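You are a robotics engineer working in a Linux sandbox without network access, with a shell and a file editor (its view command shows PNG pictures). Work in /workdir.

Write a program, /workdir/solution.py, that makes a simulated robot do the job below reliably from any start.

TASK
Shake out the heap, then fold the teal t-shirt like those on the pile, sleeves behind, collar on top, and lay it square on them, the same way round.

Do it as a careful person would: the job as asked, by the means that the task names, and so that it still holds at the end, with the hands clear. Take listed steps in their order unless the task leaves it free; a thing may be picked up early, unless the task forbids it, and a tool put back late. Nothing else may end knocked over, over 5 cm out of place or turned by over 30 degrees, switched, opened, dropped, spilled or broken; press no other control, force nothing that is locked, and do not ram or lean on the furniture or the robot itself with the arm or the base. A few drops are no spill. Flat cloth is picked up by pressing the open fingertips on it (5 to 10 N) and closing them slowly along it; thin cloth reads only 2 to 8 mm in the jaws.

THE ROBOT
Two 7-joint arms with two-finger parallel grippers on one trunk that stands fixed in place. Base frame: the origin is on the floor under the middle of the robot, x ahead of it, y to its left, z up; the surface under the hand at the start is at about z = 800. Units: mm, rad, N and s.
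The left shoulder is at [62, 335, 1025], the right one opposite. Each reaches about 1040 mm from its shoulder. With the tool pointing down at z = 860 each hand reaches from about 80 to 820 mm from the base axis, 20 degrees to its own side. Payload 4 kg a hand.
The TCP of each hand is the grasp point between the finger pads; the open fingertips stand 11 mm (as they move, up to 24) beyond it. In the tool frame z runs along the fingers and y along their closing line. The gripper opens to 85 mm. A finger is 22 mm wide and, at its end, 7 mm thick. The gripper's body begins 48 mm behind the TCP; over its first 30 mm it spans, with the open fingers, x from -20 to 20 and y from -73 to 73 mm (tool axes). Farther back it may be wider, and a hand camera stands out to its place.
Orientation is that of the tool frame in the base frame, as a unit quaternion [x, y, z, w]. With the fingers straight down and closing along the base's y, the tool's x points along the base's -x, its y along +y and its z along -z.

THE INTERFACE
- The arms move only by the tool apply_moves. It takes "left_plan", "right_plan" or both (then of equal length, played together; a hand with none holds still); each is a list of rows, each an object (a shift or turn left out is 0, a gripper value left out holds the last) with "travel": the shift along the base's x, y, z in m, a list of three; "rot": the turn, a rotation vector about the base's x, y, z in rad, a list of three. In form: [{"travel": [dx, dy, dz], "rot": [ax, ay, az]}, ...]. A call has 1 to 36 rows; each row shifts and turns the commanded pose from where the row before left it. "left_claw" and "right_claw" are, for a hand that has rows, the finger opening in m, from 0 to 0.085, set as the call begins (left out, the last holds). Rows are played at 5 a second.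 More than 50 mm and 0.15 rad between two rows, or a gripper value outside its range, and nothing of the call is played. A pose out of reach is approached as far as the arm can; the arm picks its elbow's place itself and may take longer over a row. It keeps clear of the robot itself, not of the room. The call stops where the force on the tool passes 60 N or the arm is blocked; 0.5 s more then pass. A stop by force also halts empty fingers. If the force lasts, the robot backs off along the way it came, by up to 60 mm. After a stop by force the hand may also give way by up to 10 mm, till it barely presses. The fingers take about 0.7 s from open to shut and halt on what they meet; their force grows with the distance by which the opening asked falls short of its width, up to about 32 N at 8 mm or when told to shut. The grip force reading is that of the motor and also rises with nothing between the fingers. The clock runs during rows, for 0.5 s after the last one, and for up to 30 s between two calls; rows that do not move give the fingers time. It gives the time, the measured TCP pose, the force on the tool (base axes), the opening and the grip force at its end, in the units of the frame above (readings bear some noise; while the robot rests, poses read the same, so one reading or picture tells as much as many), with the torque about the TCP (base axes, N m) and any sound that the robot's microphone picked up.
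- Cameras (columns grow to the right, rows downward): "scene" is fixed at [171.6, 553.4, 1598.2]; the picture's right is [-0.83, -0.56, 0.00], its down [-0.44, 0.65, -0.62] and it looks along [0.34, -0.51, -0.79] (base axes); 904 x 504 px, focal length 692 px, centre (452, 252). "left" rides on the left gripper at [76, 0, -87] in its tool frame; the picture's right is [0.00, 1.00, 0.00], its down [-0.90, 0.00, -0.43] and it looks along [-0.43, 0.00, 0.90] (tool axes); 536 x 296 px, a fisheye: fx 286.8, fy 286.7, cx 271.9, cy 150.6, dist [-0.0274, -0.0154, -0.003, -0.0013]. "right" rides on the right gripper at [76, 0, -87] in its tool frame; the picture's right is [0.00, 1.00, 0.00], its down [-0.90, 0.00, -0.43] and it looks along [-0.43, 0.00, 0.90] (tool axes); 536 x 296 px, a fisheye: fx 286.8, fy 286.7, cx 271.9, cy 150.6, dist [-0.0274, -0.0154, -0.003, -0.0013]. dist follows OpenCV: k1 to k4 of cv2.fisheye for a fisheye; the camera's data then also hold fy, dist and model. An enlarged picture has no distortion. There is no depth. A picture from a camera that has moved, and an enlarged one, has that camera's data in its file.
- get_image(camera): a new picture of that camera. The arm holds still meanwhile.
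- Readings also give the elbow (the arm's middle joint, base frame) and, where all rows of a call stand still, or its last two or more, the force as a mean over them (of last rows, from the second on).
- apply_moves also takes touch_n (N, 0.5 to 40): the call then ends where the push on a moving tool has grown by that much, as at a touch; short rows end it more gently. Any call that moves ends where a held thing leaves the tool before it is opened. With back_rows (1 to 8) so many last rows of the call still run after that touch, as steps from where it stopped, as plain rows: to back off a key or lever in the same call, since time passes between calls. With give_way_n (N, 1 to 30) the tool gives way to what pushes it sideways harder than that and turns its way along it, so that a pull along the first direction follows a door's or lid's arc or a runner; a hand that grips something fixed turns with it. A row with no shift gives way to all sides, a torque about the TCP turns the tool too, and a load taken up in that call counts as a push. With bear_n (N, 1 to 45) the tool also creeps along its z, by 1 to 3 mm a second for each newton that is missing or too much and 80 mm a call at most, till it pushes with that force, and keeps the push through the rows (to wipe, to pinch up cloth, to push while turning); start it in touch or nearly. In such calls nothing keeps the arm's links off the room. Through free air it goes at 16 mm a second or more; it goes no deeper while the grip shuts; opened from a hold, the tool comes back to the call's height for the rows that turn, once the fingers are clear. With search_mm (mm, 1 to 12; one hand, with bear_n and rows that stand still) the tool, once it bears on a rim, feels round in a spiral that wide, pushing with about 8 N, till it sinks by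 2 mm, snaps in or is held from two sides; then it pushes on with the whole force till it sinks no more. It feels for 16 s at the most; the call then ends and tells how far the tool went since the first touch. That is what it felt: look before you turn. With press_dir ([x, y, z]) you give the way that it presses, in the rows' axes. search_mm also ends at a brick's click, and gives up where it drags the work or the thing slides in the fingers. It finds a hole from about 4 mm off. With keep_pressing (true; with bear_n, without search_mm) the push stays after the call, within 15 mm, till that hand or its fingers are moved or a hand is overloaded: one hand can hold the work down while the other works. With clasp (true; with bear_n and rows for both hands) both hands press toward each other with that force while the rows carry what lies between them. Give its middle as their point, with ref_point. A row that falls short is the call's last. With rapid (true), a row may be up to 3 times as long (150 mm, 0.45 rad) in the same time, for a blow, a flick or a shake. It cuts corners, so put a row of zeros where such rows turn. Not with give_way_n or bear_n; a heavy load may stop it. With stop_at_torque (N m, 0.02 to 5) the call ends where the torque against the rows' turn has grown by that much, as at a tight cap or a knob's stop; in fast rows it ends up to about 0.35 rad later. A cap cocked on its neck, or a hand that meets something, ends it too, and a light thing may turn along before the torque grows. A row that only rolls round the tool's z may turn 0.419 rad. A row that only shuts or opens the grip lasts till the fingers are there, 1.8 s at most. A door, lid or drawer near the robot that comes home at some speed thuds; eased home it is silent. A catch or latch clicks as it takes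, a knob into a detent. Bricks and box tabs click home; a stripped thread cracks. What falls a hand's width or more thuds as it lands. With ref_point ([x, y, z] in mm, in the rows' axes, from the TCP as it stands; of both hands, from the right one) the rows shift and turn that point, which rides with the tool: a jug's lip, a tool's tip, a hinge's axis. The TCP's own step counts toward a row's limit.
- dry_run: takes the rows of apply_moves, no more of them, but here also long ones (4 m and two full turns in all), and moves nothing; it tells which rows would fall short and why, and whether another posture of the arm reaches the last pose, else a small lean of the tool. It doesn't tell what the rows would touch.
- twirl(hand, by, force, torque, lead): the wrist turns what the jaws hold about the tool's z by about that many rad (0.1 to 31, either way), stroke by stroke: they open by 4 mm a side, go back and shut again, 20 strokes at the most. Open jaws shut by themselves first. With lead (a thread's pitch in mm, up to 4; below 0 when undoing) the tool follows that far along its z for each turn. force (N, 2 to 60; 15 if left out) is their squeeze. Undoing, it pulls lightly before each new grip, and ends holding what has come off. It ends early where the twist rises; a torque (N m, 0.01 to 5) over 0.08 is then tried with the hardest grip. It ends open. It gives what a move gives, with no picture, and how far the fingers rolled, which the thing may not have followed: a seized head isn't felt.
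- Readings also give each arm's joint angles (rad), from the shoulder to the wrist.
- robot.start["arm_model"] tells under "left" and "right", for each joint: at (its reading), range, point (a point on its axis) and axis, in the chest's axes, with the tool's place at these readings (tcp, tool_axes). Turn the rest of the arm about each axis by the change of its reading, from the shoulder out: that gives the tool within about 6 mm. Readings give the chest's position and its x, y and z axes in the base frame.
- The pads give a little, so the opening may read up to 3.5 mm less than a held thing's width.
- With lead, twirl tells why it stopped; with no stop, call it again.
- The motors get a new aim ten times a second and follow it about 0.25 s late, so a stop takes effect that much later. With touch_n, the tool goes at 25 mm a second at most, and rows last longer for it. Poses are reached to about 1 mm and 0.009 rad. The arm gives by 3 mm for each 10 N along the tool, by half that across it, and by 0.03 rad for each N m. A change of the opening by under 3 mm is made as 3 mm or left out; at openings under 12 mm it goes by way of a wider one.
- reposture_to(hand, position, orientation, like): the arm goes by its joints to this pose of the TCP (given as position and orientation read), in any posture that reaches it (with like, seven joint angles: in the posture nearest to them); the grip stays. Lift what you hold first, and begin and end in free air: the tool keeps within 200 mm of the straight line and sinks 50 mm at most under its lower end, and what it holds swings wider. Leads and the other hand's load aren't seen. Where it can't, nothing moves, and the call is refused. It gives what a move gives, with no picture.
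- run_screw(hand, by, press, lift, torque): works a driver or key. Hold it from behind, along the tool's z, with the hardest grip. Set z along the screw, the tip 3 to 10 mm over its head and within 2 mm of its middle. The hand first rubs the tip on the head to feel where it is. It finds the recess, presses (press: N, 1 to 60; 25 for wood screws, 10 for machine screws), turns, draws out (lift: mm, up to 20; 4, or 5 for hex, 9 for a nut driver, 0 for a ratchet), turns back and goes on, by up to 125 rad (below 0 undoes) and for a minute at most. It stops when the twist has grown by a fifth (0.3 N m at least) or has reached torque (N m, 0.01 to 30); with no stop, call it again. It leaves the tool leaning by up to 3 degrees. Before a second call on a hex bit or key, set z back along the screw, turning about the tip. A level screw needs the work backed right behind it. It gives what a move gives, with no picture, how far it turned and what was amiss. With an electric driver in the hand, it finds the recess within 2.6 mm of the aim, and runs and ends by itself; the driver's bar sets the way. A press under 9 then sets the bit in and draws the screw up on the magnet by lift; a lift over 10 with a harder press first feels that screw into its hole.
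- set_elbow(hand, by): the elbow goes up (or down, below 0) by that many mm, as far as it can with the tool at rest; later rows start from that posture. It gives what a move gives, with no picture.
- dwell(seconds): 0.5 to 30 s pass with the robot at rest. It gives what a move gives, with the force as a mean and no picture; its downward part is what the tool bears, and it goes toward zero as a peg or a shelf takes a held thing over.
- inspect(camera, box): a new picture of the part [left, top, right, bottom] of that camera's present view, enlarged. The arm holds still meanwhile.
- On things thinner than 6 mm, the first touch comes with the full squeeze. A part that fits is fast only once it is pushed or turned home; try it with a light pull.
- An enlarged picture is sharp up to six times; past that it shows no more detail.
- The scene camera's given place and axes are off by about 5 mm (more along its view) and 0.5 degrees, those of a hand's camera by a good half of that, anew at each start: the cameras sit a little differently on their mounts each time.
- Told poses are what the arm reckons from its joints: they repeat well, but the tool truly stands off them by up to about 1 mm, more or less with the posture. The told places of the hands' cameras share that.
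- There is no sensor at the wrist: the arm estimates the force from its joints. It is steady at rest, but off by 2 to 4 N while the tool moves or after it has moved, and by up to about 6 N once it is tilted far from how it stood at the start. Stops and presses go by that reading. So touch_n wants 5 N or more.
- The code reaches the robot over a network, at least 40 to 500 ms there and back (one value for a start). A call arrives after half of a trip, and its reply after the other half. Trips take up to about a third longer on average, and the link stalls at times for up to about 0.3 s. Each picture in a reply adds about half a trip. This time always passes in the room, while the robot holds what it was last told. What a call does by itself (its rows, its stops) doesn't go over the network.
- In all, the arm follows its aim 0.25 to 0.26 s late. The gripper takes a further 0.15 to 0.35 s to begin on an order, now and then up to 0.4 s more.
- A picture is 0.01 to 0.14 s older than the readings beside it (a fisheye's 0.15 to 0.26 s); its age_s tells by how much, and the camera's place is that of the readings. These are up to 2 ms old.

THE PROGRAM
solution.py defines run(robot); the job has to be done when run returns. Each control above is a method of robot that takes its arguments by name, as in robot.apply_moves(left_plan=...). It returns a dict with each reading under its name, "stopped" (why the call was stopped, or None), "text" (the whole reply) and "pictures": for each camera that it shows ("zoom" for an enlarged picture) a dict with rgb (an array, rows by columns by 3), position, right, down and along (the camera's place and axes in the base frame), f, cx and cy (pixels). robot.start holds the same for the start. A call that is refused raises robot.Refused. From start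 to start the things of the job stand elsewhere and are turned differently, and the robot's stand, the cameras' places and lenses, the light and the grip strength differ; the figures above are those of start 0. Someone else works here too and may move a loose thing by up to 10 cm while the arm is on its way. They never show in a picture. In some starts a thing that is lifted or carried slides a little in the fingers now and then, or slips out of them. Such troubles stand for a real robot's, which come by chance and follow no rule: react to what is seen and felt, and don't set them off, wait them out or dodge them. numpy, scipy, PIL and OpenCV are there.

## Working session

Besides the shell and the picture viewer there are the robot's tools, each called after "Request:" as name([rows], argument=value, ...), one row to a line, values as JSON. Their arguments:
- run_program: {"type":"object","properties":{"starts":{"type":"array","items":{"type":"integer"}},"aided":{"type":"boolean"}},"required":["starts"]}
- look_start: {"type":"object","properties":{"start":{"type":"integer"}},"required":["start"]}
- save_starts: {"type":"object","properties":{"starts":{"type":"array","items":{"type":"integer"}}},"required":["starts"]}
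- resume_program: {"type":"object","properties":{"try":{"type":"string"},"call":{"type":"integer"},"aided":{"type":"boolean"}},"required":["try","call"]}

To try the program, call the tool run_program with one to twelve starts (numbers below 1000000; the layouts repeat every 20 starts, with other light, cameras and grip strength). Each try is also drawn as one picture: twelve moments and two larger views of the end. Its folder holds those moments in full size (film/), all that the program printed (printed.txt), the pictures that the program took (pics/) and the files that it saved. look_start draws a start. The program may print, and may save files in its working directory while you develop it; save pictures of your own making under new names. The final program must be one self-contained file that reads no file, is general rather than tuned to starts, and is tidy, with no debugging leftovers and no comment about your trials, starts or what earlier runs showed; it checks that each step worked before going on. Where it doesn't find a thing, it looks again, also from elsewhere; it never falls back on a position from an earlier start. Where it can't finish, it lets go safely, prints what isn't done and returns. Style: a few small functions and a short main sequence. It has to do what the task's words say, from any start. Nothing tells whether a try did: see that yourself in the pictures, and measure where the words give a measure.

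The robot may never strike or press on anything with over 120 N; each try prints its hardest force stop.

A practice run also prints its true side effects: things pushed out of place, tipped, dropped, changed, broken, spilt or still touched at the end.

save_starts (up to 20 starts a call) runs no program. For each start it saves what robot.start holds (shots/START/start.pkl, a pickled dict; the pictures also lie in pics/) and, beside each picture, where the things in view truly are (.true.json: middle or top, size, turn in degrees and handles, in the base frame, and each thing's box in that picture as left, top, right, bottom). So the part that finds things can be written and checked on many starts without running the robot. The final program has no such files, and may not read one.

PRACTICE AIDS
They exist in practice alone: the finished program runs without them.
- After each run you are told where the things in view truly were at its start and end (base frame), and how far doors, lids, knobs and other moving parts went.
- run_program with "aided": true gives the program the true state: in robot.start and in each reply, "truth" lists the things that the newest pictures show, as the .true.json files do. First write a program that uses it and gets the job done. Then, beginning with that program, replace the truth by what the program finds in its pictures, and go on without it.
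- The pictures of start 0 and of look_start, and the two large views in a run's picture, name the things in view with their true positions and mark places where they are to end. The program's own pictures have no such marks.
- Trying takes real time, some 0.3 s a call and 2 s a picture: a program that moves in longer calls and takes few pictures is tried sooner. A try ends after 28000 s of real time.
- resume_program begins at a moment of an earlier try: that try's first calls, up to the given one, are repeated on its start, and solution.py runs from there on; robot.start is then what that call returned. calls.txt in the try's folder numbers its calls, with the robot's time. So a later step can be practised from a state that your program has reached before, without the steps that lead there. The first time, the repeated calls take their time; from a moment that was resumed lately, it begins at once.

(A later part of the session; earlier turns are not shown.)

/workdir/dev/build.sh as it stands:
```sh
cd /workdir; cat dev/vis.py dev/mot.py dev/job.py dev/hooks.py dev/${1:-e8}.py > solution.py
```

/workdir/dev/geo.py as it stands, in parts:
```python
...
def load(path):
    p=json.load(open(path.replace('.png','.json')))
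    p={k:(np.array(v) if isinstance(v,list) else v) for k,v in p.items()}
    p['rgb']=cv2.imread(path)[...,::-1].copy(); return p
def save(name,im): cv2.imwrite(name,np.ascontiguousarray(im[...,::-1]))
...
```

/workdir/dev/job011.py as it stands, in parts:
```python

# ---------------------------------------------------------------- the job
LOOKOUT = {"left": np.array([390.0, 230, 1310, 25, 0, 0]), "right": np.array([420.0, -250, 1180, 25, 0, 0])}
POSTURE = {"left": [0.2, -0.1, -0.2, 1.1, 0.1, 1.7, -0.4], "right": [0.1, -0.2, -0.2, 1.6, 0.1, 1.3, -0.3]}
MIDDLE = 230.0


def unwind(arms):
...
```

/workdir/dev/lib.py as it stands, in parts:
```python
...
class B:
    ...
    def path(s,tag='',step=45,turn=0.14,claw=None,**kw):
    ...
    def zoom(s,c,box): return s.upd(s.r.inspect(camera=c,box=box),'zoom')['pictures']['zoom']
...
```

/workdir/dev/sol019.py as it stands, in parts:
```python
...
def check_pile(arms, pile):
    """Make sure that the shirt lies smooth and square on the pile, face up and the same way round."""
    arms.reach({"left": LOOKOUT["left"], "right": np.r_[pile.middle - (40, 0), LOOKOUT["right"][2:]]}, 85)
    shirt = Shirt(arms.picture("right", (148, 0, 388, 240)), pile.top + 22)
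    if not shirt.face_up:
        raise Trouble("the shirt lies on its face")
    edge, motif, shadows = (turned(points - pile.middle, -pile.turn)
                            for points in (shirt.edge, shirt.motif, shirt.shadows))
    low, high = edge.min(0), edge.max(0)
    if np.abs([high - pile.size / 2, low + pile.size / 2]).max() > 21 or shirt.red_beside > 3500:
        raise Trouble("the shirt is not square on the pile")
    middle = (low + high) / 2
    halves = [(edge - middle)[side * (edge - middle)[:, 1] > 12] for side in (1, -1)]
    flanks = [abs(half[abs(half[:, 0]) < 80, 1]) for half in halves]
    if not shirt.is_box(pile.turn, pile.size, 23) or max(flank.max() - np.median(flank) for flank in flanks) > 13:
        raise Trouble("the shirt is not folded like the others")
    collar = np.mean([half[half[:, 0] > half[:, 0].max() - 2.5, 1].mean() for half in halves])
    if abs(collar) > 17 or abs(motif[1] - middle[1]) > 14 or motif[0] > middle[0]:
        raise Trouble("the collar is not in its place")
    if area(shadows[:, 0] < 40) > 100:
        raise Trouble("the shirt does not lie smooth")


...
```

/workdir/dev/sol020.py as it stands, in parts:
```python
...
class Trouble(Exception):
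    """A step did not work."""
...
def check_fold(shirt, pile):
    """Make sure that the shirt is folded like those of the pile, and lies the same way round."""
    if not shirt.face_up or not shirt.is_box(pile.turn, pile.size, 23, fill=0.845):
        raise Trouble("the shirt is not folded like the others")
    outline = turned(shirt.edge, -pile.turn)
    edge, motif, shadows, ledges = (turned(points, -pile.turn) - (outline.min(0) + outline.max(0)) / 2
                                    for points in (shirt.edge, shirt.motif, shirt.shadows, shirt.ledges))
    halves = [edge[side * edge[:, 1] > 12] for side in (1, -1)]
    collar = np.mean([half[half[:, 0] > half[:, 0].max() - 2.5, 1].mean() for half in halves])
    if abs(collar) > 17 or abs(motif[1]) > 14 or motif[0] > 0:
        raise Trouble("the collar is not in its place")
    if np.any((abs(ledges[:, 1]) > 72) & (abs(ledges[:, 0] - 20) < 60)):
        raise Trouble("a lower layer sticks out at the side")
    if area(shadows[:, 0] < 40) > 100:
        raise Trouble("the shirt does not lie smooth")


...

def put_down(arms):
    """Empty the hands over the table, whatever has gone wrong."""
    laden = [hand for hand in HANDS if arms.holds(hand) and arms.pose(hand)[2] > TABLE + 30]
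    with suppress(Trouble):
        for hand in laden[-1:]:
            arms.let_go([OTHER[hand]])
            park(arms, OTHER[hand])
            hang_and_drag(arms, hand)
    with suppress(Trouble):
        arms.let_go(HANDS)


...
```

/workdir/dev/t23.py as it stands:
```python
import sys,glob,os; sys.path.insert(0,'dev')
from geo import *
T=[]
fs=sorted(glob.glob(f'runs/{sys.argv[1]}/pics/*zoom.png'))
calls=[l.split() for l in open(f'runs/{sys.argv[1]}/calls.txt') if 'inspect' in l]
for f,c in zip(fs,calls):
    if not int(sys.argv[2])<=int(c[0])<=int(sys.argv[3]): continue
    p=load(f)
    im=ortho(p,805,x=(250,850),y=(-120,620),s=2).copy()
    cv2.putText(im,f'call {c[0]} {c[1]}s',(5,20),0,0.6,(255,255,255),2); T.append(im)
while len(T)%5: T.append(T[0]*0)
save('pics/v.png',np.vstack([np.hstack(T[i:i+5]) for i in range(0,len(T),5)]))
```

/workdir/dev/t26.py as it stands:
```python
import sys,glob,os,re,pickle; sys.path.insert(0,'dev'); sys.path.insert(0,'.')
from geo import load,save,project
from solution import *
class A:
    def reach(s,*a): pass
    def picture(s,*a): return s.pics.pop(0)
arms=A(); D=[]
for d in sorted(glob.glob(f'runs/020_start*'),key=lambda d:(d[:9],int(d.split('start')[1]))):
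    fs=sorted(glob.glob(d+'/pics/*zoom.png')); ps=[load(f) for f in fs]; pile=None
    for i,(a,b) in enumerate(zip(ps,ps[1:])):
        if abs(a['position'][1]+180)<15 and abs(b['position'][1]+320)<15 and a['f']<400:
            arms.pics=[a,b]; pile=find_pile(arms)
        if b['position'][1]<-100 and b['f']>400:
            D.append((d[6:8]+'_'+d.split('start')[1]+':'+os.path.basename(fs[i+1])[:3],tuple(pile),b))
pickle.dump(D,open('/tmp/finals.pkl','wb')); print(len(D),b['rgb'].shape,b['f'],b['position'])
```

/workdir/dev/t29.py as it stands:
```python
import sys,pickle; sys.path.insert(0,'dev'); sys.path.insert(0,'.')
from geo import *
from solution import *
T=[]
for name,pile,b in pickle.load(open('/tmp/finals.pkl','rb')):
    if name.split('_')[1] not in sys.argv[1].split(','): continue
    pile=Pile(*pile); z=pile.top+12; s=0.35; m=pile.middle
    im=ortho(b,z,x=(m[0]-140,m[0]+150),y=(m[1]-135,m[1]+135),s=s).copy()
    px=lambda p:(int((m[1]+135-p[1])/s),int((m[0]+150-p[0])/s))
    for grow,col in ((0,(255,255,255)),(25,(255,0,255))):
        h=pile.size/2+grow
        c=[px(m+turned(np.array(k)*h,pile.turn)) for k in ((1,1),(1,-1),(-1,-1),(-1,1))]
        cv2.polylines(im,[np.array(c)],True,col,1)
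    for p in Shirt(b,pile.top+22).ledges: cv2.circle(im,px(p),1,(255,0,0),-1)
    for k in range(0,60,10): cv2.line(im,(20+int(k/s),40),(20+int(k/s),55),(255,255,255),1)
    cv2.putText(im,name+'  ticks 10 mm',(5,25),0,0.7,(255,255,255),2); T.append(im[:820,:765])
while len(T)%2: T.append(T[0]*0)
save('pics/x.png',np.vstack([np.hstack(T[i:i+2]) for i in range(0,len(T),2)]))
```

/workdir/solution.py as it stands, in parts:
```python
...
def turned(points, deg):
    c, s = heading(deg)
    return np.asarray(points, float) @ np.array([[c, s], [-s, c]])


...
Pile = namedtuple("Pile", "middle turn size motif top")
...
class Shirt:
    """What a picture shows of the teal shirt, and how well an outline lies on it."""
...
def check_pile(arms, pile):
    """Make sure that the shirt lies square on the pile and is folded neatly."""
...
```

View /workdir/pics/v63.png

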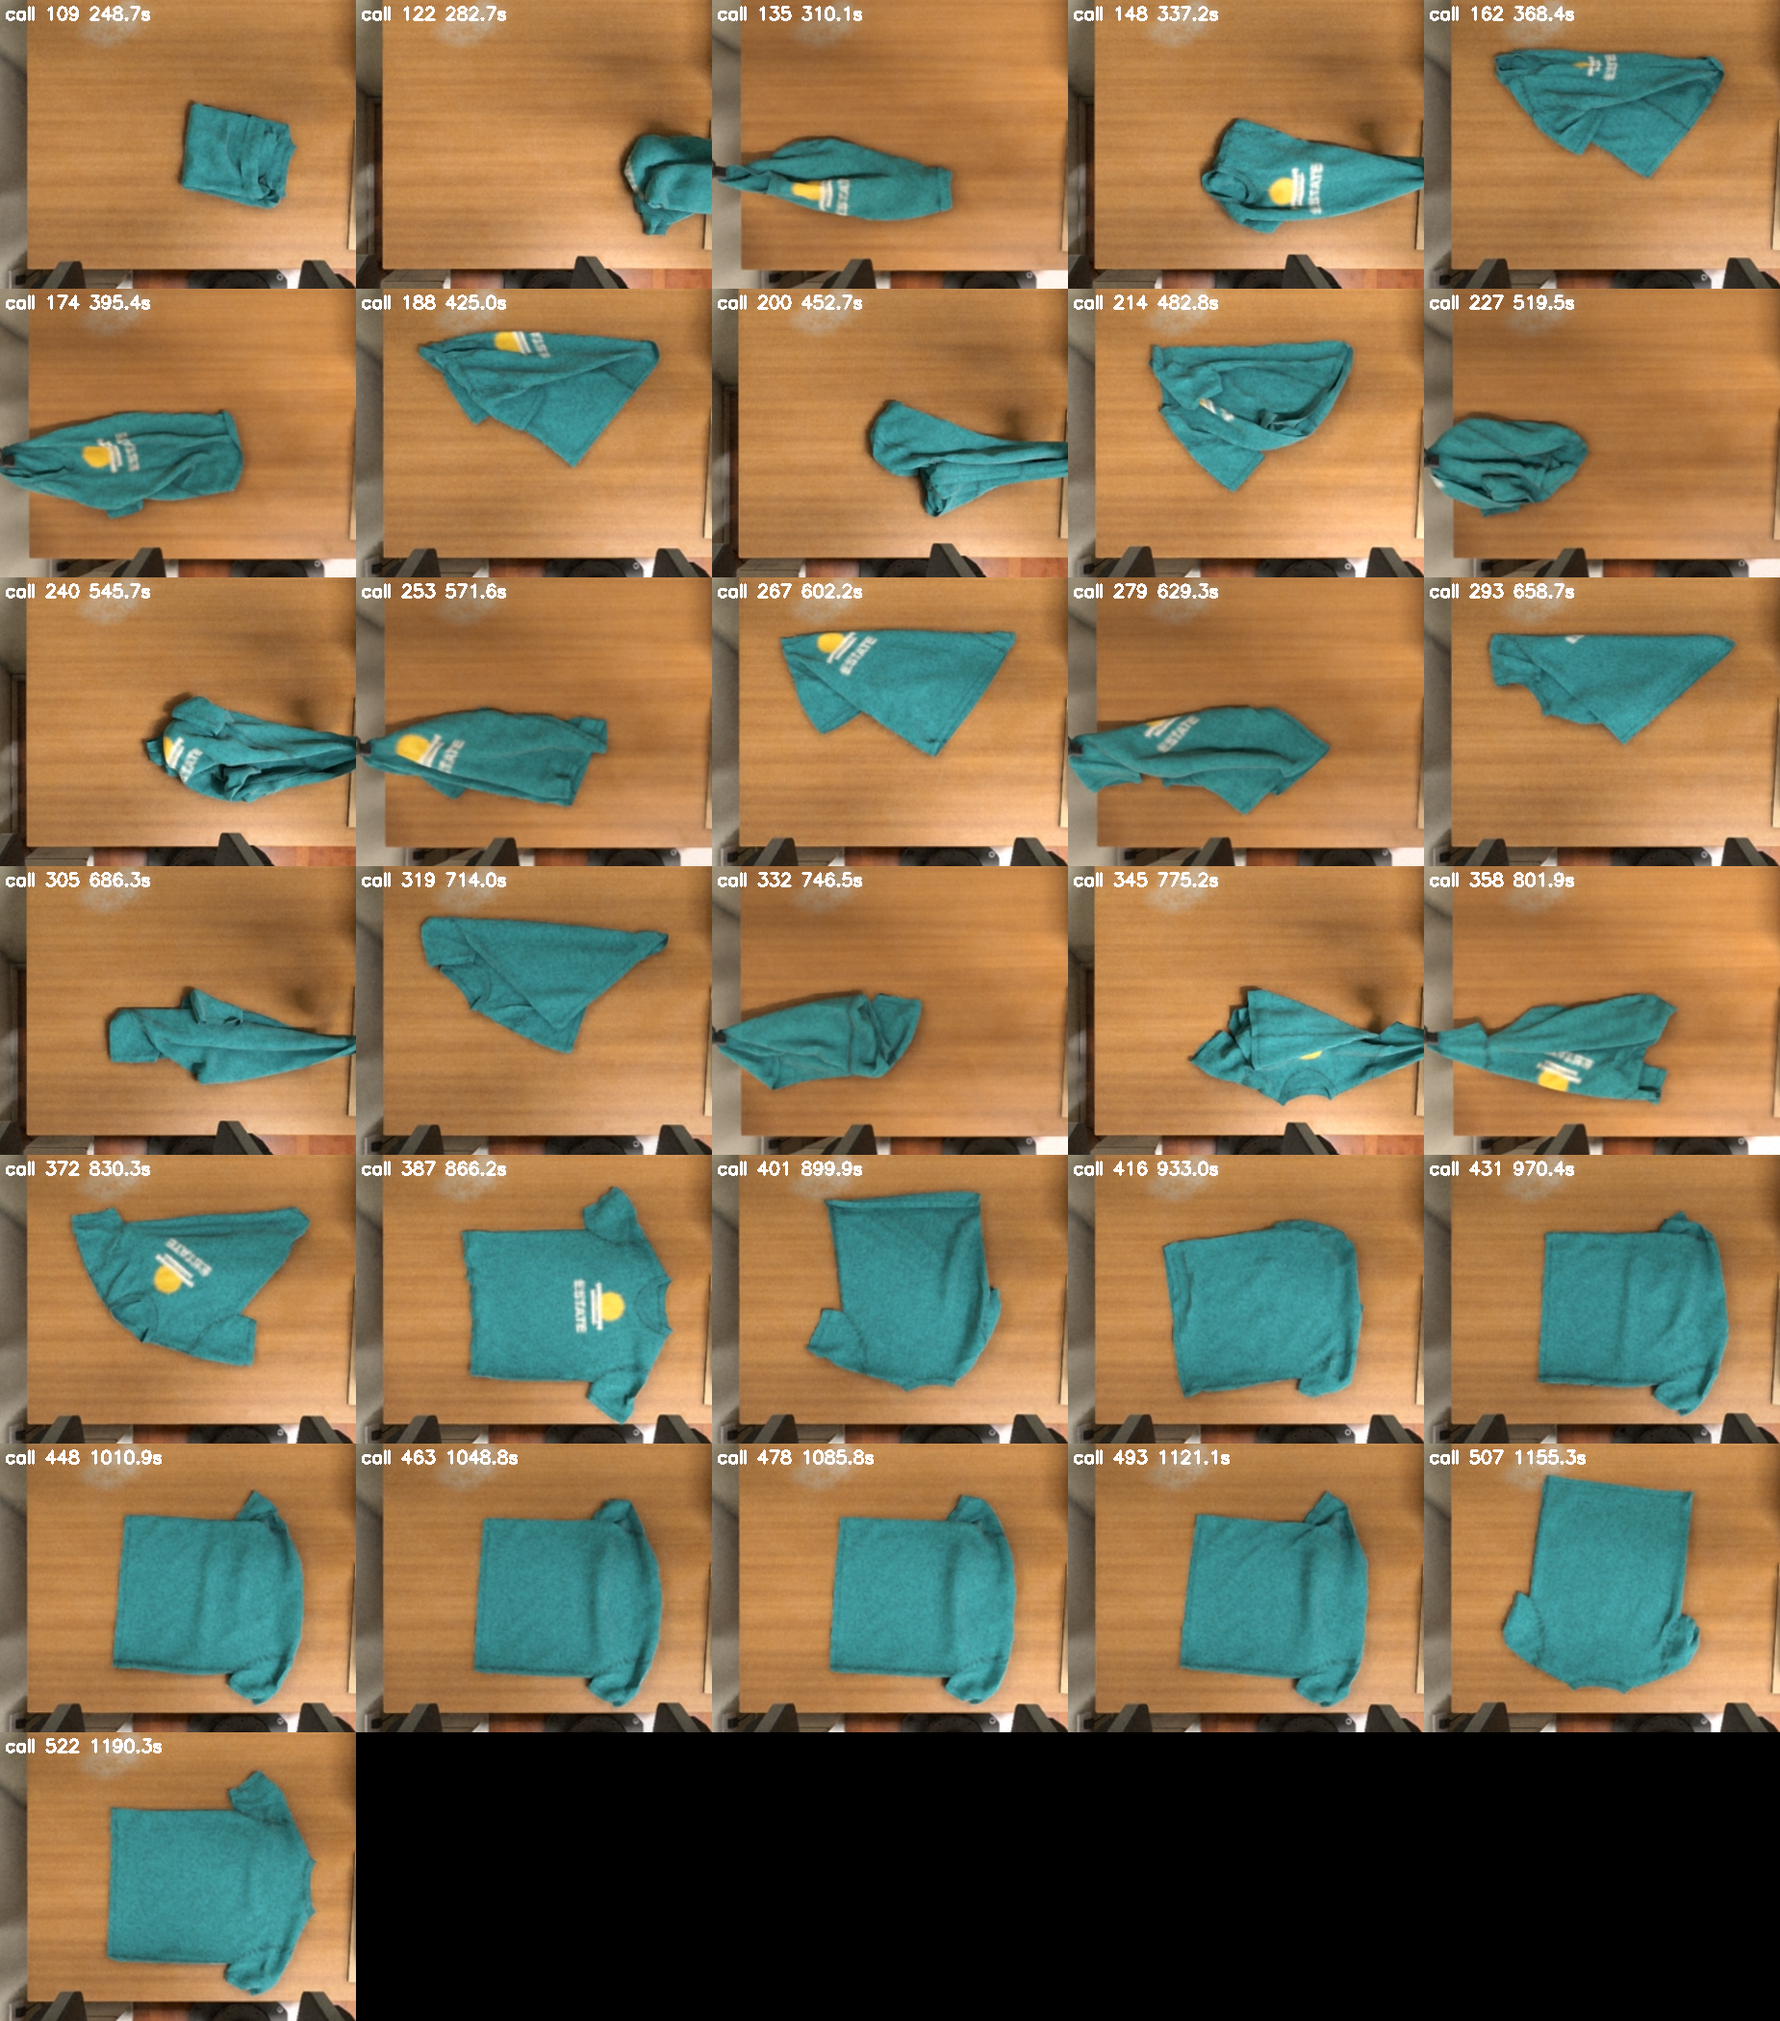

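View /workdir/pics/v66.png

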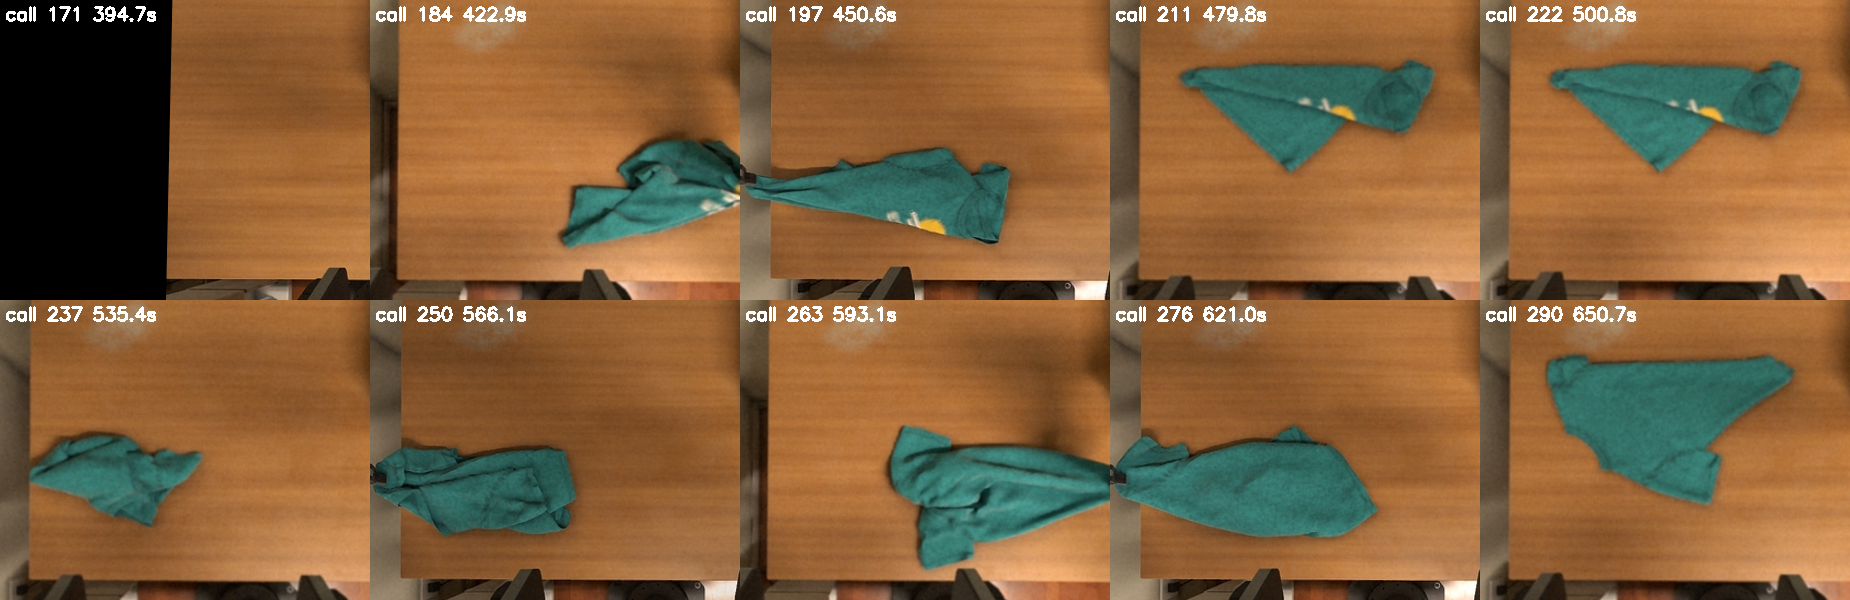

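View /workdir/pics/v72.png

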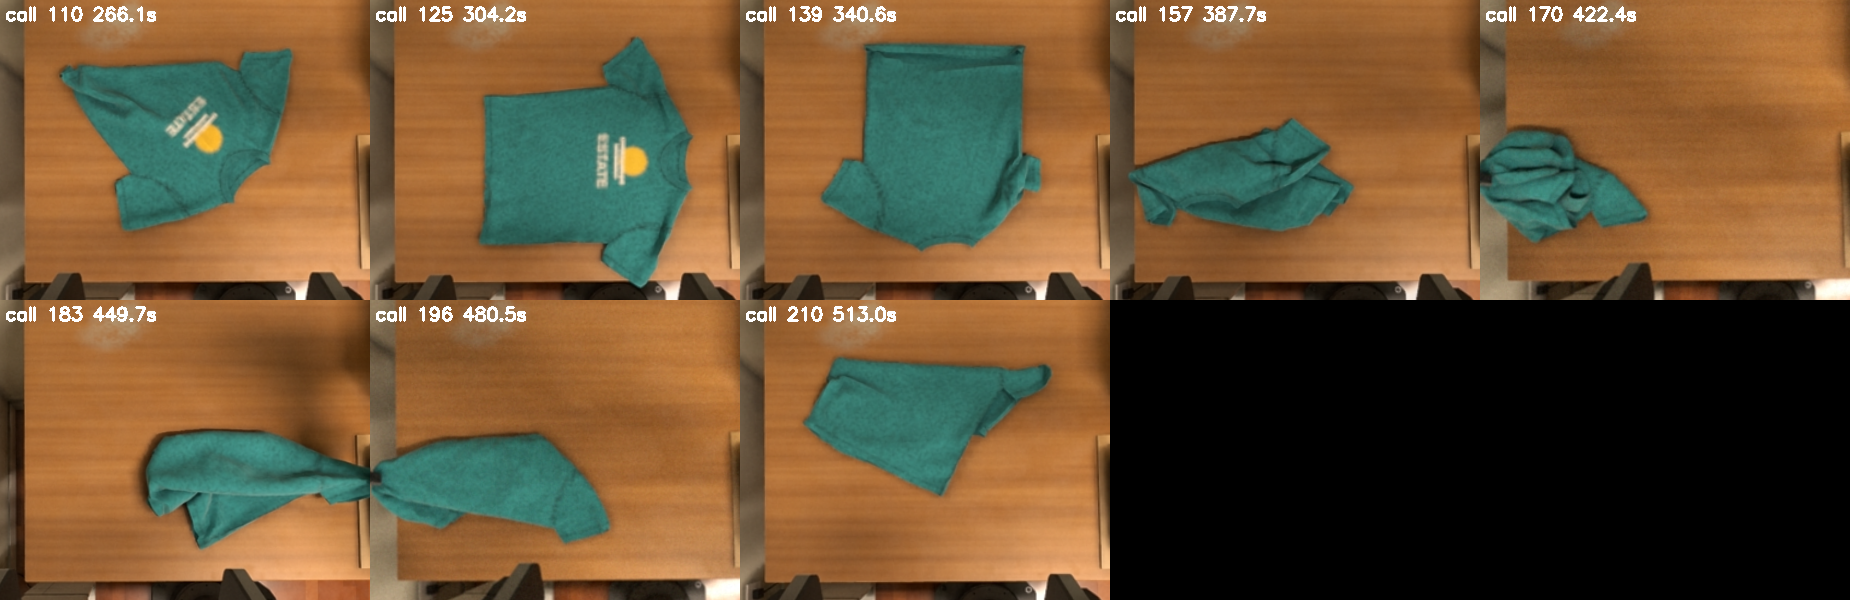

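```bash
cd /workdir && ls -l --time-style=+%d_%H:%M:%S -tr dev pics | awk '{print $6,$7}' | tr '\n' ';'; echo; ls -ld --time-style=+%d_%H:%M:%S runs/* | awk '{print $6,$7}' | awk -F'[ /_]' '!s[$4]++'
```

```text
 ; ;27_09:37:41 geo.py;27_09:38:21 lib.py;27_09:38:21 e1.py;27_09:44:16 kin.py;27_09:46:28 lib2.py;27_09:46:28 e2.py;27_09:57:22 sheet.py;27_10:02:37 t1.py;27_10:06:43 e3.py;27_10:10:04 e4.py;27_10:51:10 t2.py;27_11:00:08 e5.py;27_11:16:17 t3.py;27_13:06:22 sol007.py;27_13:13:58 e6.py;27_14:43:25 job010.py;27_14:43:25 e7.py;27_14:43:25 fake.py;27_14:44:06 t4.py;27_16:14:19 t7.py;27_16:16:29 job011.py;27_16:16:29 vis011.py;27_16:16:29 mot011.py;27_16:19:33 hooks.py;27_16:20:21 build.sh;27_16:20:45 t5.py;27_18:31:29 t6.py;27_18:34:55 tops.py;27_18:36:14 t9.py;27_18:37:04 t10.py;27_18:37:39 t11.py;27_18:41:26 job012.py;27_18:41:26 mot012.py;27_18:41:52 t12.py;27_20:01:40 job014.py;27_20:01:40 mot014.py;27_20:02:18 t14.py;27_20:04:05 e9.py;27_21:15:40 t15.py;27_21:16:03 t16.py;27_21:18:29 job016.py;27_21:18:29 mot016.py;27_21:18:29 e8.py;27_23:07:42 t17.py;27_23:08:20 t18.py;27_23:08:39 t19.py;27_23:12:37 vis017.py;27_23:12:37 mot017.py;27_23:12:37 job017.py;27_23:13:09 t20.py;27_23:14:14 t21.py;27_23:15:22 mot.py;27_23:15:25 t13.py;27_23:15:48 t22.py;27_23:16:15 sol018.py;28_01:01:20 t23.py;28_01:02:39 t24.py;28_01:04:02 sol019.py;28_03:13:05 t25.py;28_03:13:54 t27.py;28_03:14:09 t28.py;28_03:15:00 vis.py;28_03:15:00 job.py;28_03:15:22 t8.py;28_03:16:38 sol020.py;28_06:39:59 t26.py;28_06:40:11 t29.py; ; ; ;27_09:36:40 all_scene.png;27_09:36:40 all_right.png;27_09:36:41 all_left.png;27_18:36:33 drags.pkl;27_18:37:39 laid.pkl;27_19:57:01 v2.png;27_21:16:04 v1.png;28_03:14:29 u.png;28_06:39:12 w.png;28_06:40:32 x.png;28_06:41:11 v63.png;28_06:41:11 v66.png;28_06:41:12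 v.png;28_06:41:12 v72.png;
27_09:41:40 runs/002_start2
27_09:56:33 runs/003_start17
27_10:09:45 runs/004_start1
27_10:33:04 runs/005_start0
27_11:15:36 runs/006_start0
27_12:07:06 runs/007_start0
27_13:08:17 runs/008_start1
27_13:09:56 runs/009_start3
27_14:29:43 runs/010_start0
27_15:34:01 runs/011_start0
27_18:14:28 runs/012_start10
27_18:56:33 runs/013_start1
27_19:53:04 runs/014_start0
27_20:12:50 runs/015_start0
27_21:09:15 runs/016_start0
27_23:05:34 runs/017_start22
28_00:01:17 runs/018_start40
28_03:10:52 runs/019_start52
28_04:19:32 runs/020_start62
```

```bash
cd /workdir && python - <<'EOF'
import glob,os,time
for run,ref in (('018','dev/sol018.py'),('019','dev/sol019.py'),('020','dev/sol020.py')):
    t0=os.stat(ref).st_mtime; rows=[]
    for d in glob.glob(f'runs/{run}_start*'):
        L=[l for l in open(d+'/calls.txt') if l.strip()]; rt=float(L[-1].split()[1])
        rows.append((round(os.stat(d).st_mtime-t0),round(rt),d[-2:]))
    print(run,[(s,real,rt,round(real/rt,1)) for real,rt,s in sorted(rows)])
EOF
```

```text
018 [('45', 2183, 251, 8.7), ('43', 2387, 256, 9.3), ('42', 2463, 285, 8.6), ('47', 2569, 289, 8.9), ('44', 2623, 286, 9.2), ('40', 2702, 280, 9.7), ('46', 2724, 312, 8.7), ('41', 2973, 340, 8.7), ('50', 3292, 376, 8.8), ('48', 3501, 393, 8.9), ('49', 5632, 815, 6.9), ('51', 5799, 764, 7.6)]
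019 [('57', 2289, 237, 9.7), ('56', 2507, 242, 10.4), ('53', 2571, 233, 11.0), ('60', 3024, 266, 11.4), ('59', 3029, 267, 11.3), ('58', 3077, 278, 11.1), ('54', 3241, 289, 11.2), ('61', 3248, 294, 11.0), ('55', 3950, 393, 10.1), ('69', 5178, 558, 9.3), ('67', 5861, 635, 9.2), ('52', 7611, 837, 9.1)]
020 [('65', 3150, 247, 12.8), ('81', 3230, 239, 13.5), ('73', 3466, 285, 12.2), ('62', 3774, 315, 12.0), ('68', 4042, 364, 11.1), ('75', 4239, 350, 12.1), ('66', 6775, 865, 7.8), ('64', 7711, 964, 8.0), ('70', 7971, 955, 8.3), ('72', 9529, 1218, 7.8), ('71', 11710, 1452, 8.1), ('63', 11977, 1656, 7.2)]
```

```bash
cd /workdir && sed -i "s#runs/020_start\*#runs/0[12][06789]_start*#" dev/t26.py && python dev/t26.py && cat > dev/t30.py <<'EOF'
import sys,pickle; sys.path.insert(0,'dev'); sys.path.insert(0,'.')
from solution import *
class A:
    def reach(s,*a): pass
    def picture(s,*a): return s.pic
arms=A(); n=k=0
for name,pile,b in pickle.load(open('/tmp/finals.pkl','rb')):
    pile=Pile(*pile); shirt=Shirt(b,pile.top+22); arms.pic=b
    o=turned(shirt.edge,-pile.turn); mid=(o.min(0)+o.max(0))/2; e=o-mid
    fl=[abs(e[(abs(e[:,0])<80)&(s*e[:,1]>12),1]) for s in (1,-1)]
    L=turned(shirt.ledges,-pile.turn)-mid
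    try: check_pile(arms,pile); res='OK'; k+=1
    except Trouble as w: res=str(w)
    n+=1
    print(name.ljust(11),'prot',round(max(f.max()-np.median(f) for f in fl),1),'ledge pts',int(np.sum((abs(L[:,1])>72)&(abs(L[:,0]-20)<60))),res)
print(k,n)
EOF
python dev/t30.py; cat dev/t8.py | head -40
```

```text
75 (536, 536, 3) 528.6 [ 430.1 -168.1 1311.6]
16_0:189    prot 4.6 ledge pts 0 OK
16_3:145    prot 6.1 ledge pts 0 OK
16_4:192    prot 6.7 ledge pts 0 OK
16_5:144    prot 9.1 ledge pts 0 OK
16_6:160    prot 5.2 ledge pts 0 OK
16_7:162    prot 18.0 ledge pts 45 the shirt is not folded like the others
16_9:177    prot 6.2 ledge pts 11 a lower layer sticks out at the side
16_14:146   prot 11.6 ledge pts 0 OK
17_22:190   prot 4.8 ledge pts 0 OK
17_26:185   prot 7.2 ledge pts 0 OK
17_26:338   prot 8.6 ledge pts 0 the shirt does not lie smooth
17_28:214   prot 10.0 ledge pts 65 the collar is not in its place
17_30:175   prot 6.2 ledge pts 0 the shirt is not square on the pile
17_30:345   prot 7.7 ledge pts 0 the shirt is not square on the pile
17_31:159   prot 4.3 ledge pts 0 OK
17_32:296   prot 9.6 ledge pts 14 the shirt is not square on the pile
17_33:141   prot 6.6 ledge pts 1 a lower layer sticks out at the side
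17_33:297   prot 17.2 ledge pts 31 the shirt is not folded like the others
17_35:203   prot 8.2 ledge pts 24 a lower layer sticks out at the side
17_36:163   prot 7.2 ledge pts 0 OK
17_36:290   prot 10.3 ledge pts 0 the collar is not in its place
17_37:161   prot 10.0 ledge pts 2 a lower layer sticks out at the side
17_38:161   prot 8.6 ledge pts 6 the shirt is not square on the pile
17_38:304   prot 8.6 ledge pts 0 OK
17_39:158   prot 11.7 ledge pts 0 OK
17_39:313   prot 11.8 ledge pts 0 the shirt is not square on the pile
18_40:154   prot 4.5 ledge pts 0 OK
18_41:188   prot 5.2 ledge pts 0 OK
18_42:155   prot 9.6 ledge pts 0 OK
18_43:139   prot 7.3 ledge pts 0 OK
18_44:155   prot 8.6 ledge pts 0 OK
18_45:139   prot 11.1 ledge pts 0 OK
18_46:157   prot 6.6 ledge pts 0 OK
18_47:153   prot 6.0 ledge pts 0 the collar is not in its place
18_48:215   prot 8.0 ledge pts 0 OK
18_49:187   prot 13.3 ledge pts 23 the shirt is not folded like the others
18_49:394   prot 6.1 ledge pts 0 OK
18_50:201   prot 7.1 ledge pts 0 OK
18_51:154   prot 10.2 ledge pts 0 the shirt is not square on the pile
18_51:421   prot 6.1 ledge pts 0 OK
19_52:286   prot 8.7 ledge pts 0 the shirt is not square on the pile
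19_52:446   prot 12.7 ledge pts 30 a lower layer sticks out at the side
19_53:139   prot 7.6 ledge pts 1 a lower layer sticks out at the side
19_54:154   prot 6.1 ledge pts 0 OK
19_55:215   prot 9.5 ledge pts 0 the shirt is not folded like the others
19_56:138   prot 10.7 ledge pts 0 OK
19_57:138   prot 6.0 ledge pts 0 OK
19_58:156   prot 6.0 ledge pts 0 OK
19_59:153   prot 4.0 ledge pts 0 OK
19_60:153   prot 4.0 ledge pts 0 OK
19_61:169   prot 12.6 ledge pts 4 the shirt is not folded like the others
19_67:321   prot 8.4 ledge pts 0 OK
19_69:287   prot 6.5 ledge pts 0 OK
20_62:171   prot 3.6 ledge pts 0 OK
20_63:631   prot 9.0 ledge pts 0 the shirt is not folded like the others
20_63:799   prot 5.5 ledge pts 0 OK
20_64:244   prot 7.0 ledge pts 0 the shirt is not folded like the others
20_64:379   prot 6.8 ledge pts 0 the collar is not in its place
20_64:495   prot 6.1 ledge pts 0 OK
20_65:138   prot 6.1 ledge pts 0 OK
20_66:201   prot 7.7 ledge pts 0 the shirt does not lie smooth
20_66:437   prot 5.1 ledge pts 0 OK
20_68:188   prot 8.0 ledge pts 0 OK
20_70:191   prot 13.8 ledge pts 5 the shirt is not square on the pile
20_70:352   prot 18.3 ledge pts 2 the shirt is not folded like the others
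20_70:510   prot 5.6 ledge pts 0 OK
20_71:153   prot 6.9 ledge pts 1 a lower layer sticks out at the side
20_71:318   prot 6.6 ledge pts 0 the shirt does not lie smooth
20_71:435   prot 9.7 ledge pts 0 the shirt does not lie smooth
20_71:688   prot 12.5 ledge pts 0 the shirt is not folded like the others
20_72:368   prot 16.9 ledge pts 21 the collar is not in its place
20_72:556   prot 6.2 ledge pts 0 OK
20_73:156   prot 13.1 ledge pts 0 OK
20_75:184   prot 6.6 ledge pts 0 OK
20_81:138   prot 7.4 ledge pts 0 OK
42 75
import sys,glob,os; sys.path.insert(0,'/workdir/dev'); sys.path.insert(0,'/workdir')
from geo import load,save
from fake import Fake
import solution
from solution import *
os.chdir('/tmp')
class F(Fake):
    seq=[7,72,90,103,116,135,129,132,162]
    def inspect(s,camera,box):
        print('pic',s.seq[0],round(s.s['time']))
        return dict(s.s,pictures={'zoom':load(f'/workdir/runs/011_start5/pics/{s.seq.pop(0):03d}_zoom.png')})
solution.shake_out=lambda *a:None; Shirt.is_box=lambda *a,**k:True
solution.run(F(5))
```

```bash
cd /workdir && python dev/t29.py 33:141,37:161,53:139,39:158,14:146,45:139
```

```text
(no output)
```

View /workdir/pics/x.png

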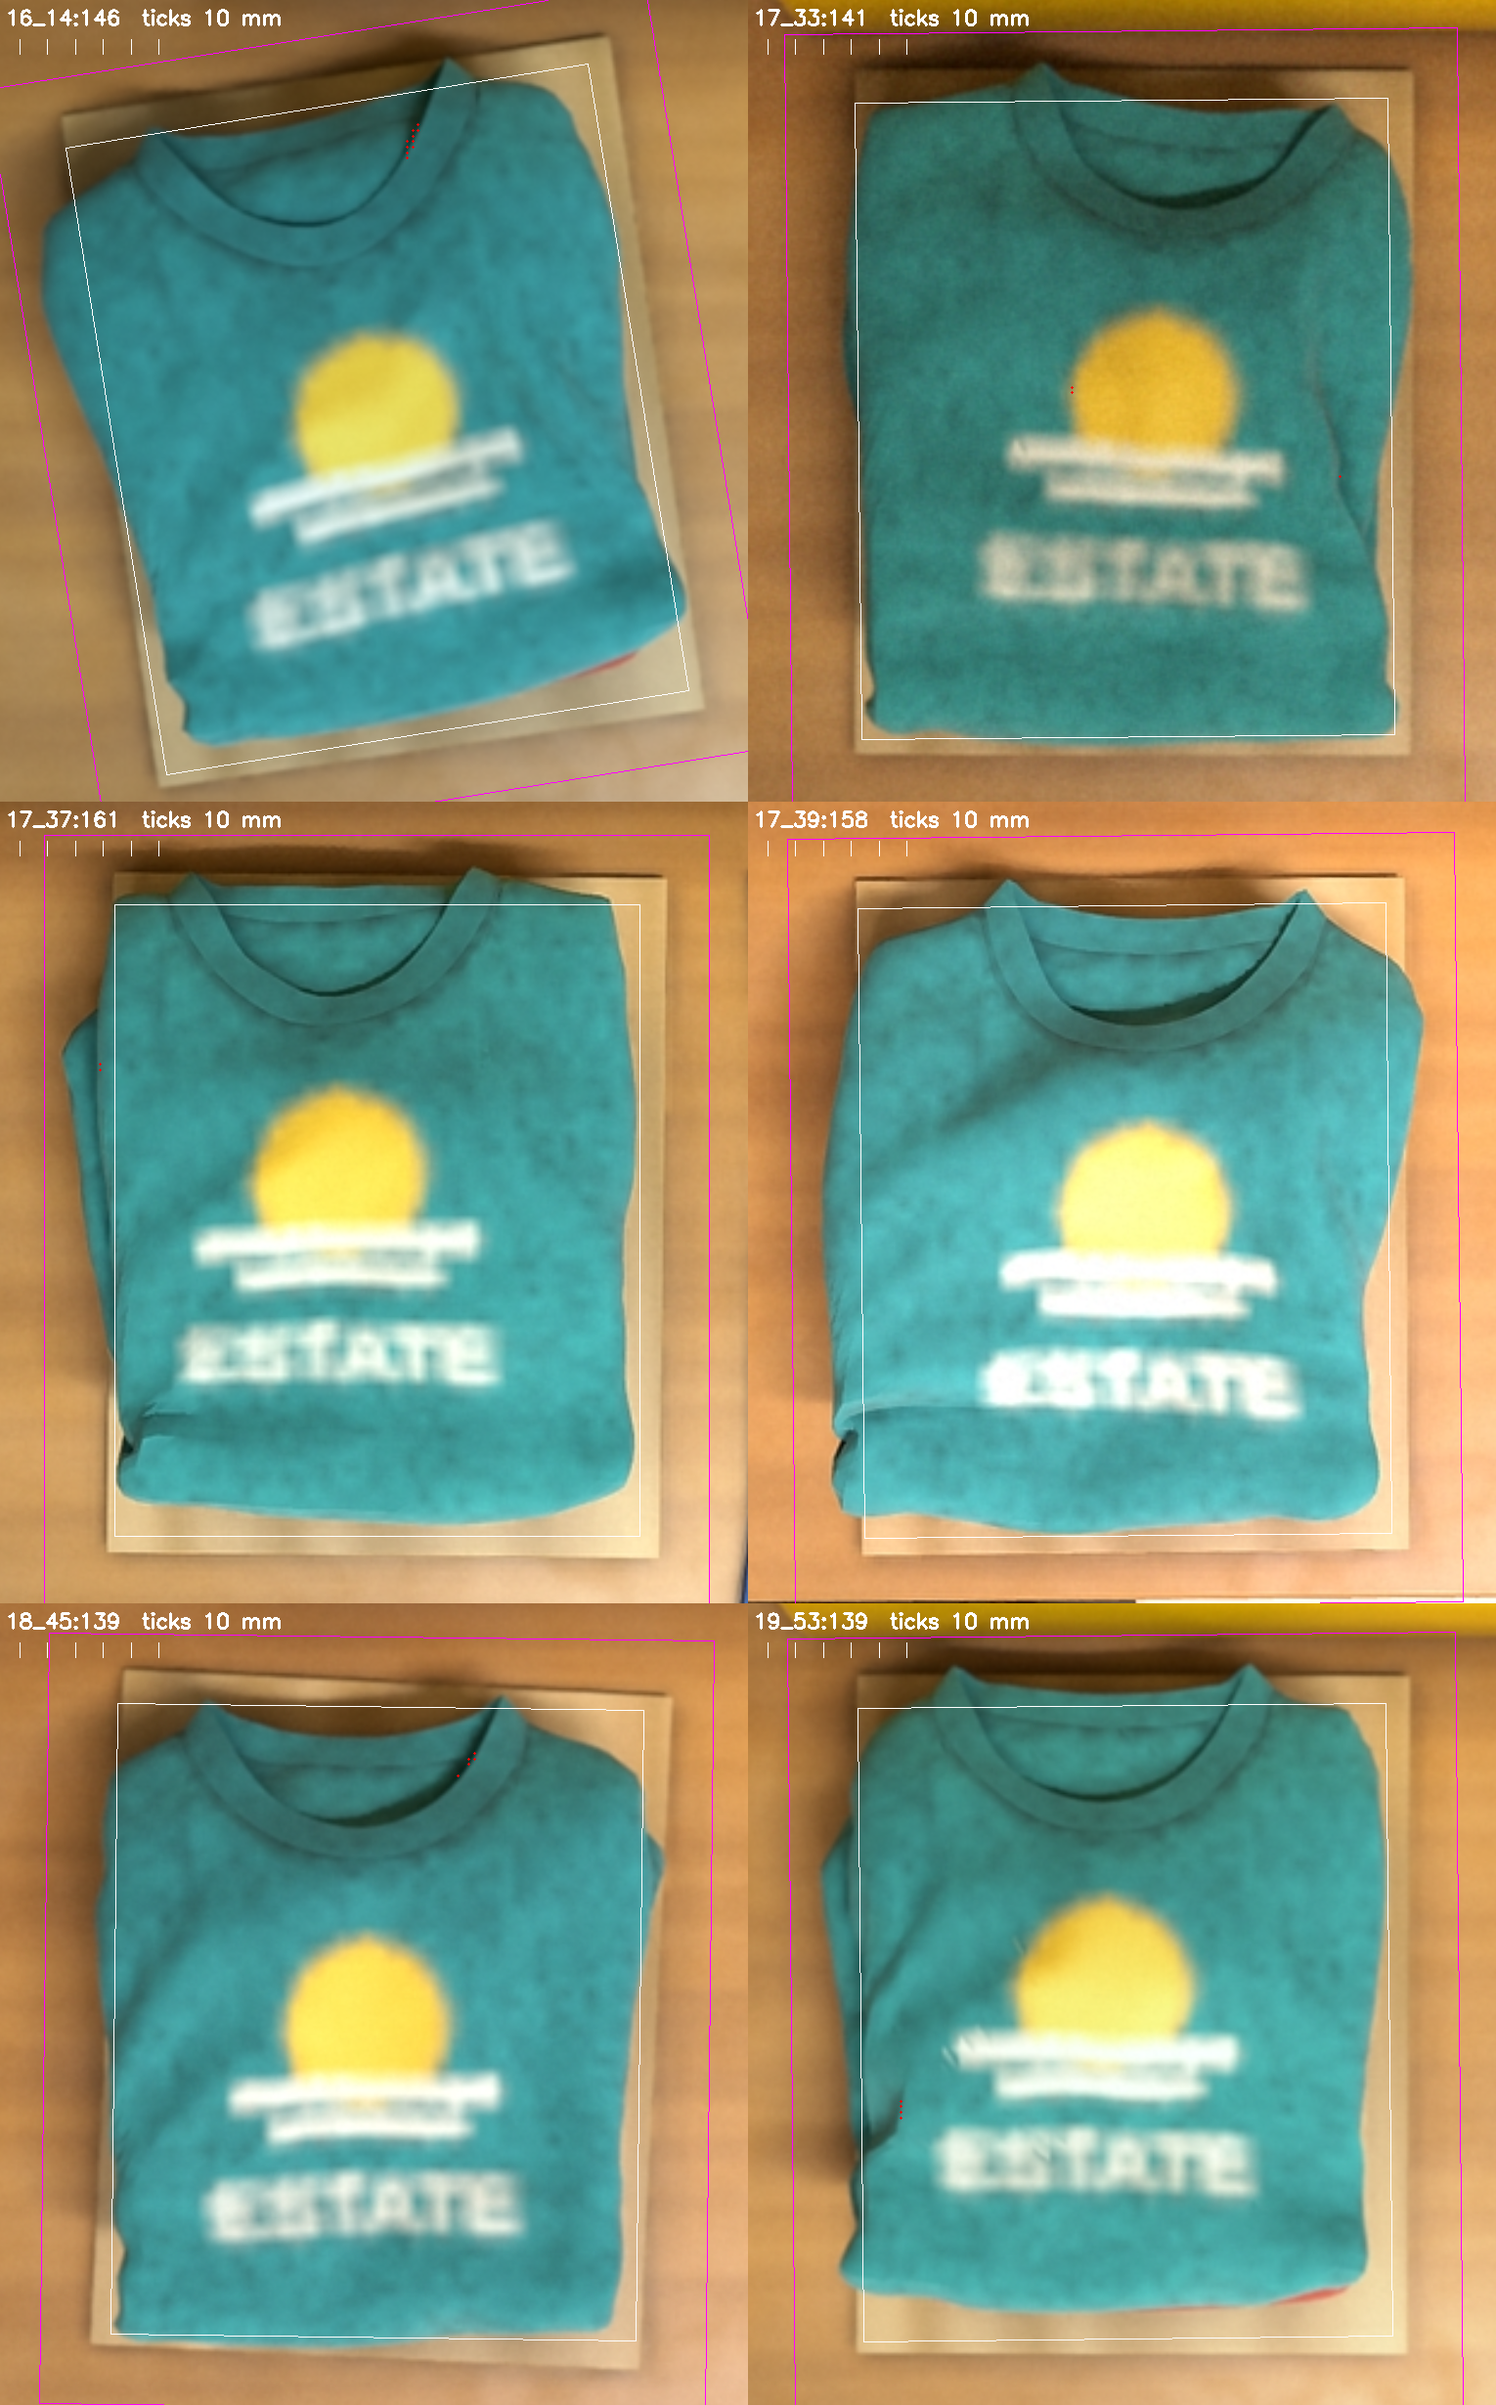

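```bash
cd /workdir && python - <<'EOF'
s=open('dev/job.py').read()
old='''    if np.any((abs(ledges[:, 1]) > 72) & (abs(ledges[:, 0] - 20) < 60)):
        raise Trouble("a lower layer sticks out at the side")
'''
new='''    flanks = [abs(half[abs(half[:, 0]) < 80, 1]) for half in halves]
    bulge = max(flank.max() - np.median(flank) for flank in flanks)
    if bulge > 12 or np.sum((abs(ledges[:, 1]) > 72) & (abs(ledges[:, 0] - 20) < 60)) > 1:
        raise Trouble("a lower layer sticks out at the side")
'''
assert s.count(old)==1; s=s.replace(old,new)
assert s.count('> 1400:')==1; s=s.replace('> 1400:','> PATIENCE:')
old='''def put_down(arms):
'''
new='''# ---------------------------------------------------------------- the job
PATIENCE = 2200  # seconds after which no new attempt is begun


def put_down(arms):
'''
assert s.count(old)==1; s=s.replace(old,new)
open('dev/job.py','w').write(s)
EOF
python dev/t30.py > /tmp/before.txt; cat dev/vis.py dev/mot.py dev/job.py > solution.py; diff dev/sol020.py solution.py; python dev/t30.py > /tmp/after.txt; diff /tmp/before.txt /tmp/after.txt
cat > dev/t31.py <<'EOF'
import sys,glob,os; sys.path.insert(0,'/workdir/dev'); sys.path.insert(0,'/workdir')
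from geo import load
from fake import Fake
import solution
os.chdir('/tmp')
class F(Fake):
    def inspect(s,camera,box):
        return dict(s.s,pictures={'zoom':load(s.seq.pop(0))})
for st in sys.argv[1].split(','):
    r=F(5); r.seq=sorted(glob.glob(f'/workdir/runs/020_start{st}/pics/*zoom.png'))
    print('==',st,len(r.seq),'pictures')
    try: solution.run(r); print('   pictures left',len(r.seq))
    except IndexError as e: print('   recorded pictures used up',e)
EOF
python dev/t31.py 62,65,68,75,81,71,73 2>&1 | grep -v '^ *(' | tail -50; python -m pyflakes solution.py 2>/dev/null; awk 'length>120' solution.py | wc -l
```

```text
870c870,872
<     if np.any((abs(ledges[:, 1]) > 72) & (abs(ledges[:, 0] - 20) < 60)):
---
>     flanks = [abs(half[abs(half[:, 0]) < 80, 1]) for half in halves]
>     bulge = max(flank.max() - np.median(flank) for flank in flanks)
>     if bulge > 12 or np.sum((abs(ledges[:, 1]) > 72) & (abs(ledges[:, 0] - 20) < 60)) > 1:
885a888,891
> # ---------------------------------------------------------------- the job
> PATIENCE = 2200  # seconds after which no new attempt is begun
> 
> 
918c924
<         if arms.now["time"] > 1400:
---
>         if arms.now["time"] > PATIENCE:
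17c17
< 17_33:141   prot 6.6 ledge pts 1 a lower layer sticks out at the side
---
> 17_33:141   prot 6.6 ledge pts 1 OK
43c43
< 19_53:139   prot 7.6 ledge pts 1 a lower layer sticks out at the side
---
> 19_53:139   prot 7.6 ledge pts 1 OK
67c67
< 20_71:153   prot 6.9 ledge pts 1 a lower layer sticks out at the side
---
> 20_71:153   prot 6.9 ledge pts 1 OK
73c73
< 20_73:156   prot 13.1 ledge pts 0 OK
---
> 20_73:156   prot 13.1 ledge pts 0 a lower layer sticks out at the side
76c76
< 42 75
---
> 44 75
== 62 13 pictures
The teal shirt lies folded on the pile.
   pictures left 0
== 65 11 pictures
The teal shirt lies folded on the pile.
   pictures left 0
== 68 14 pictures
The teal shirt lies folded on the pile.
   pictures left 0
== 75 14 pictures
The teal shirt lies folded on the pile.
   pictures left 0
== 81 11 pictures
The teal shirt lies folded on the pile.
   pictures left 0
== 71 67 pictures
The teal shirt lies folded on the pile.
   pictures left 55
== 73 12 pictures
Trouble: a lower layer sticks out at the side.
   recorded pictures used up pop from empty list
0
```

```bash
cd /workdir && python dev/t23.py 020_start71 640 698 && ls runs/020_start66/film runs/020_start71/film && sed -n 222,237p runs/020_start66/calls.txt && python - <<'EOF'
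from PIL import Image
import glob
a=Image.open('/workdir/pics/v.png').convert('RGB')
fs=sorted(glob.glob('/workdir/runs/020_start71/film/*.png'))[-1:]+sorted(glob.glob('/workdir/runs/020_start66/film/*.png'))[6:8]
W=a.width; ims=[Image.open(f).convert('RGB') for f in fs]; ims=[i.resize((W//3,int(i.height*(W//3)/i.width))) for i in ims]
o=Image.new('RGB',(W,a.height+max(i.height for i in ims))); o.paste(a,(0,0))
for k,i in enumerate(ims): o.paste(i,(k*(W//3),a.height))
o.save('/workdir/pics/y.png'); print(fs)
EOF
```

```text
runs/020_start66/film:
00_0s.png
01_41s.png
02_63s.png
03_106s.png
04_157s.png
05_225s.png
06_280s.png
07_388s.png
08_534s.png
09_695s.png
10_771s.png
11_865s.png

runs/020_start71/film:
00_0s.png
01_59s.png
02_95s.png
03_156s.png
04_242s.png
05_340s.png
06_527s.png
07_686s.png
08_846s.png
09_1046s.png
10_1225s.png
11_1453s.png
222 500.8 s inspect
223 502.2 s apply_moves
224 504.9 s apply_moves
225 506.8 s apply_moves
226 511.3 s apply_moves
227 513.2 s apply_moves
228 516.2 s apply_moves
229 517.1 s apply_moves
230 519.8 s apply_moves
231 524.1 s apply_moves
232 527.5 s apply_moves
233 529.0 s apply_moves
234 530.9 s apply_moves
235 533.9 s apply_moves
236 535.1 s dwell
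237 535.4 s inspect
['/workdir/runs/020_start71/film/11_1453s.png', '/workdir/runs/020_start66/film/06_280s.png', '/workdir/runs/020_start66/film/07_388s.png']
```

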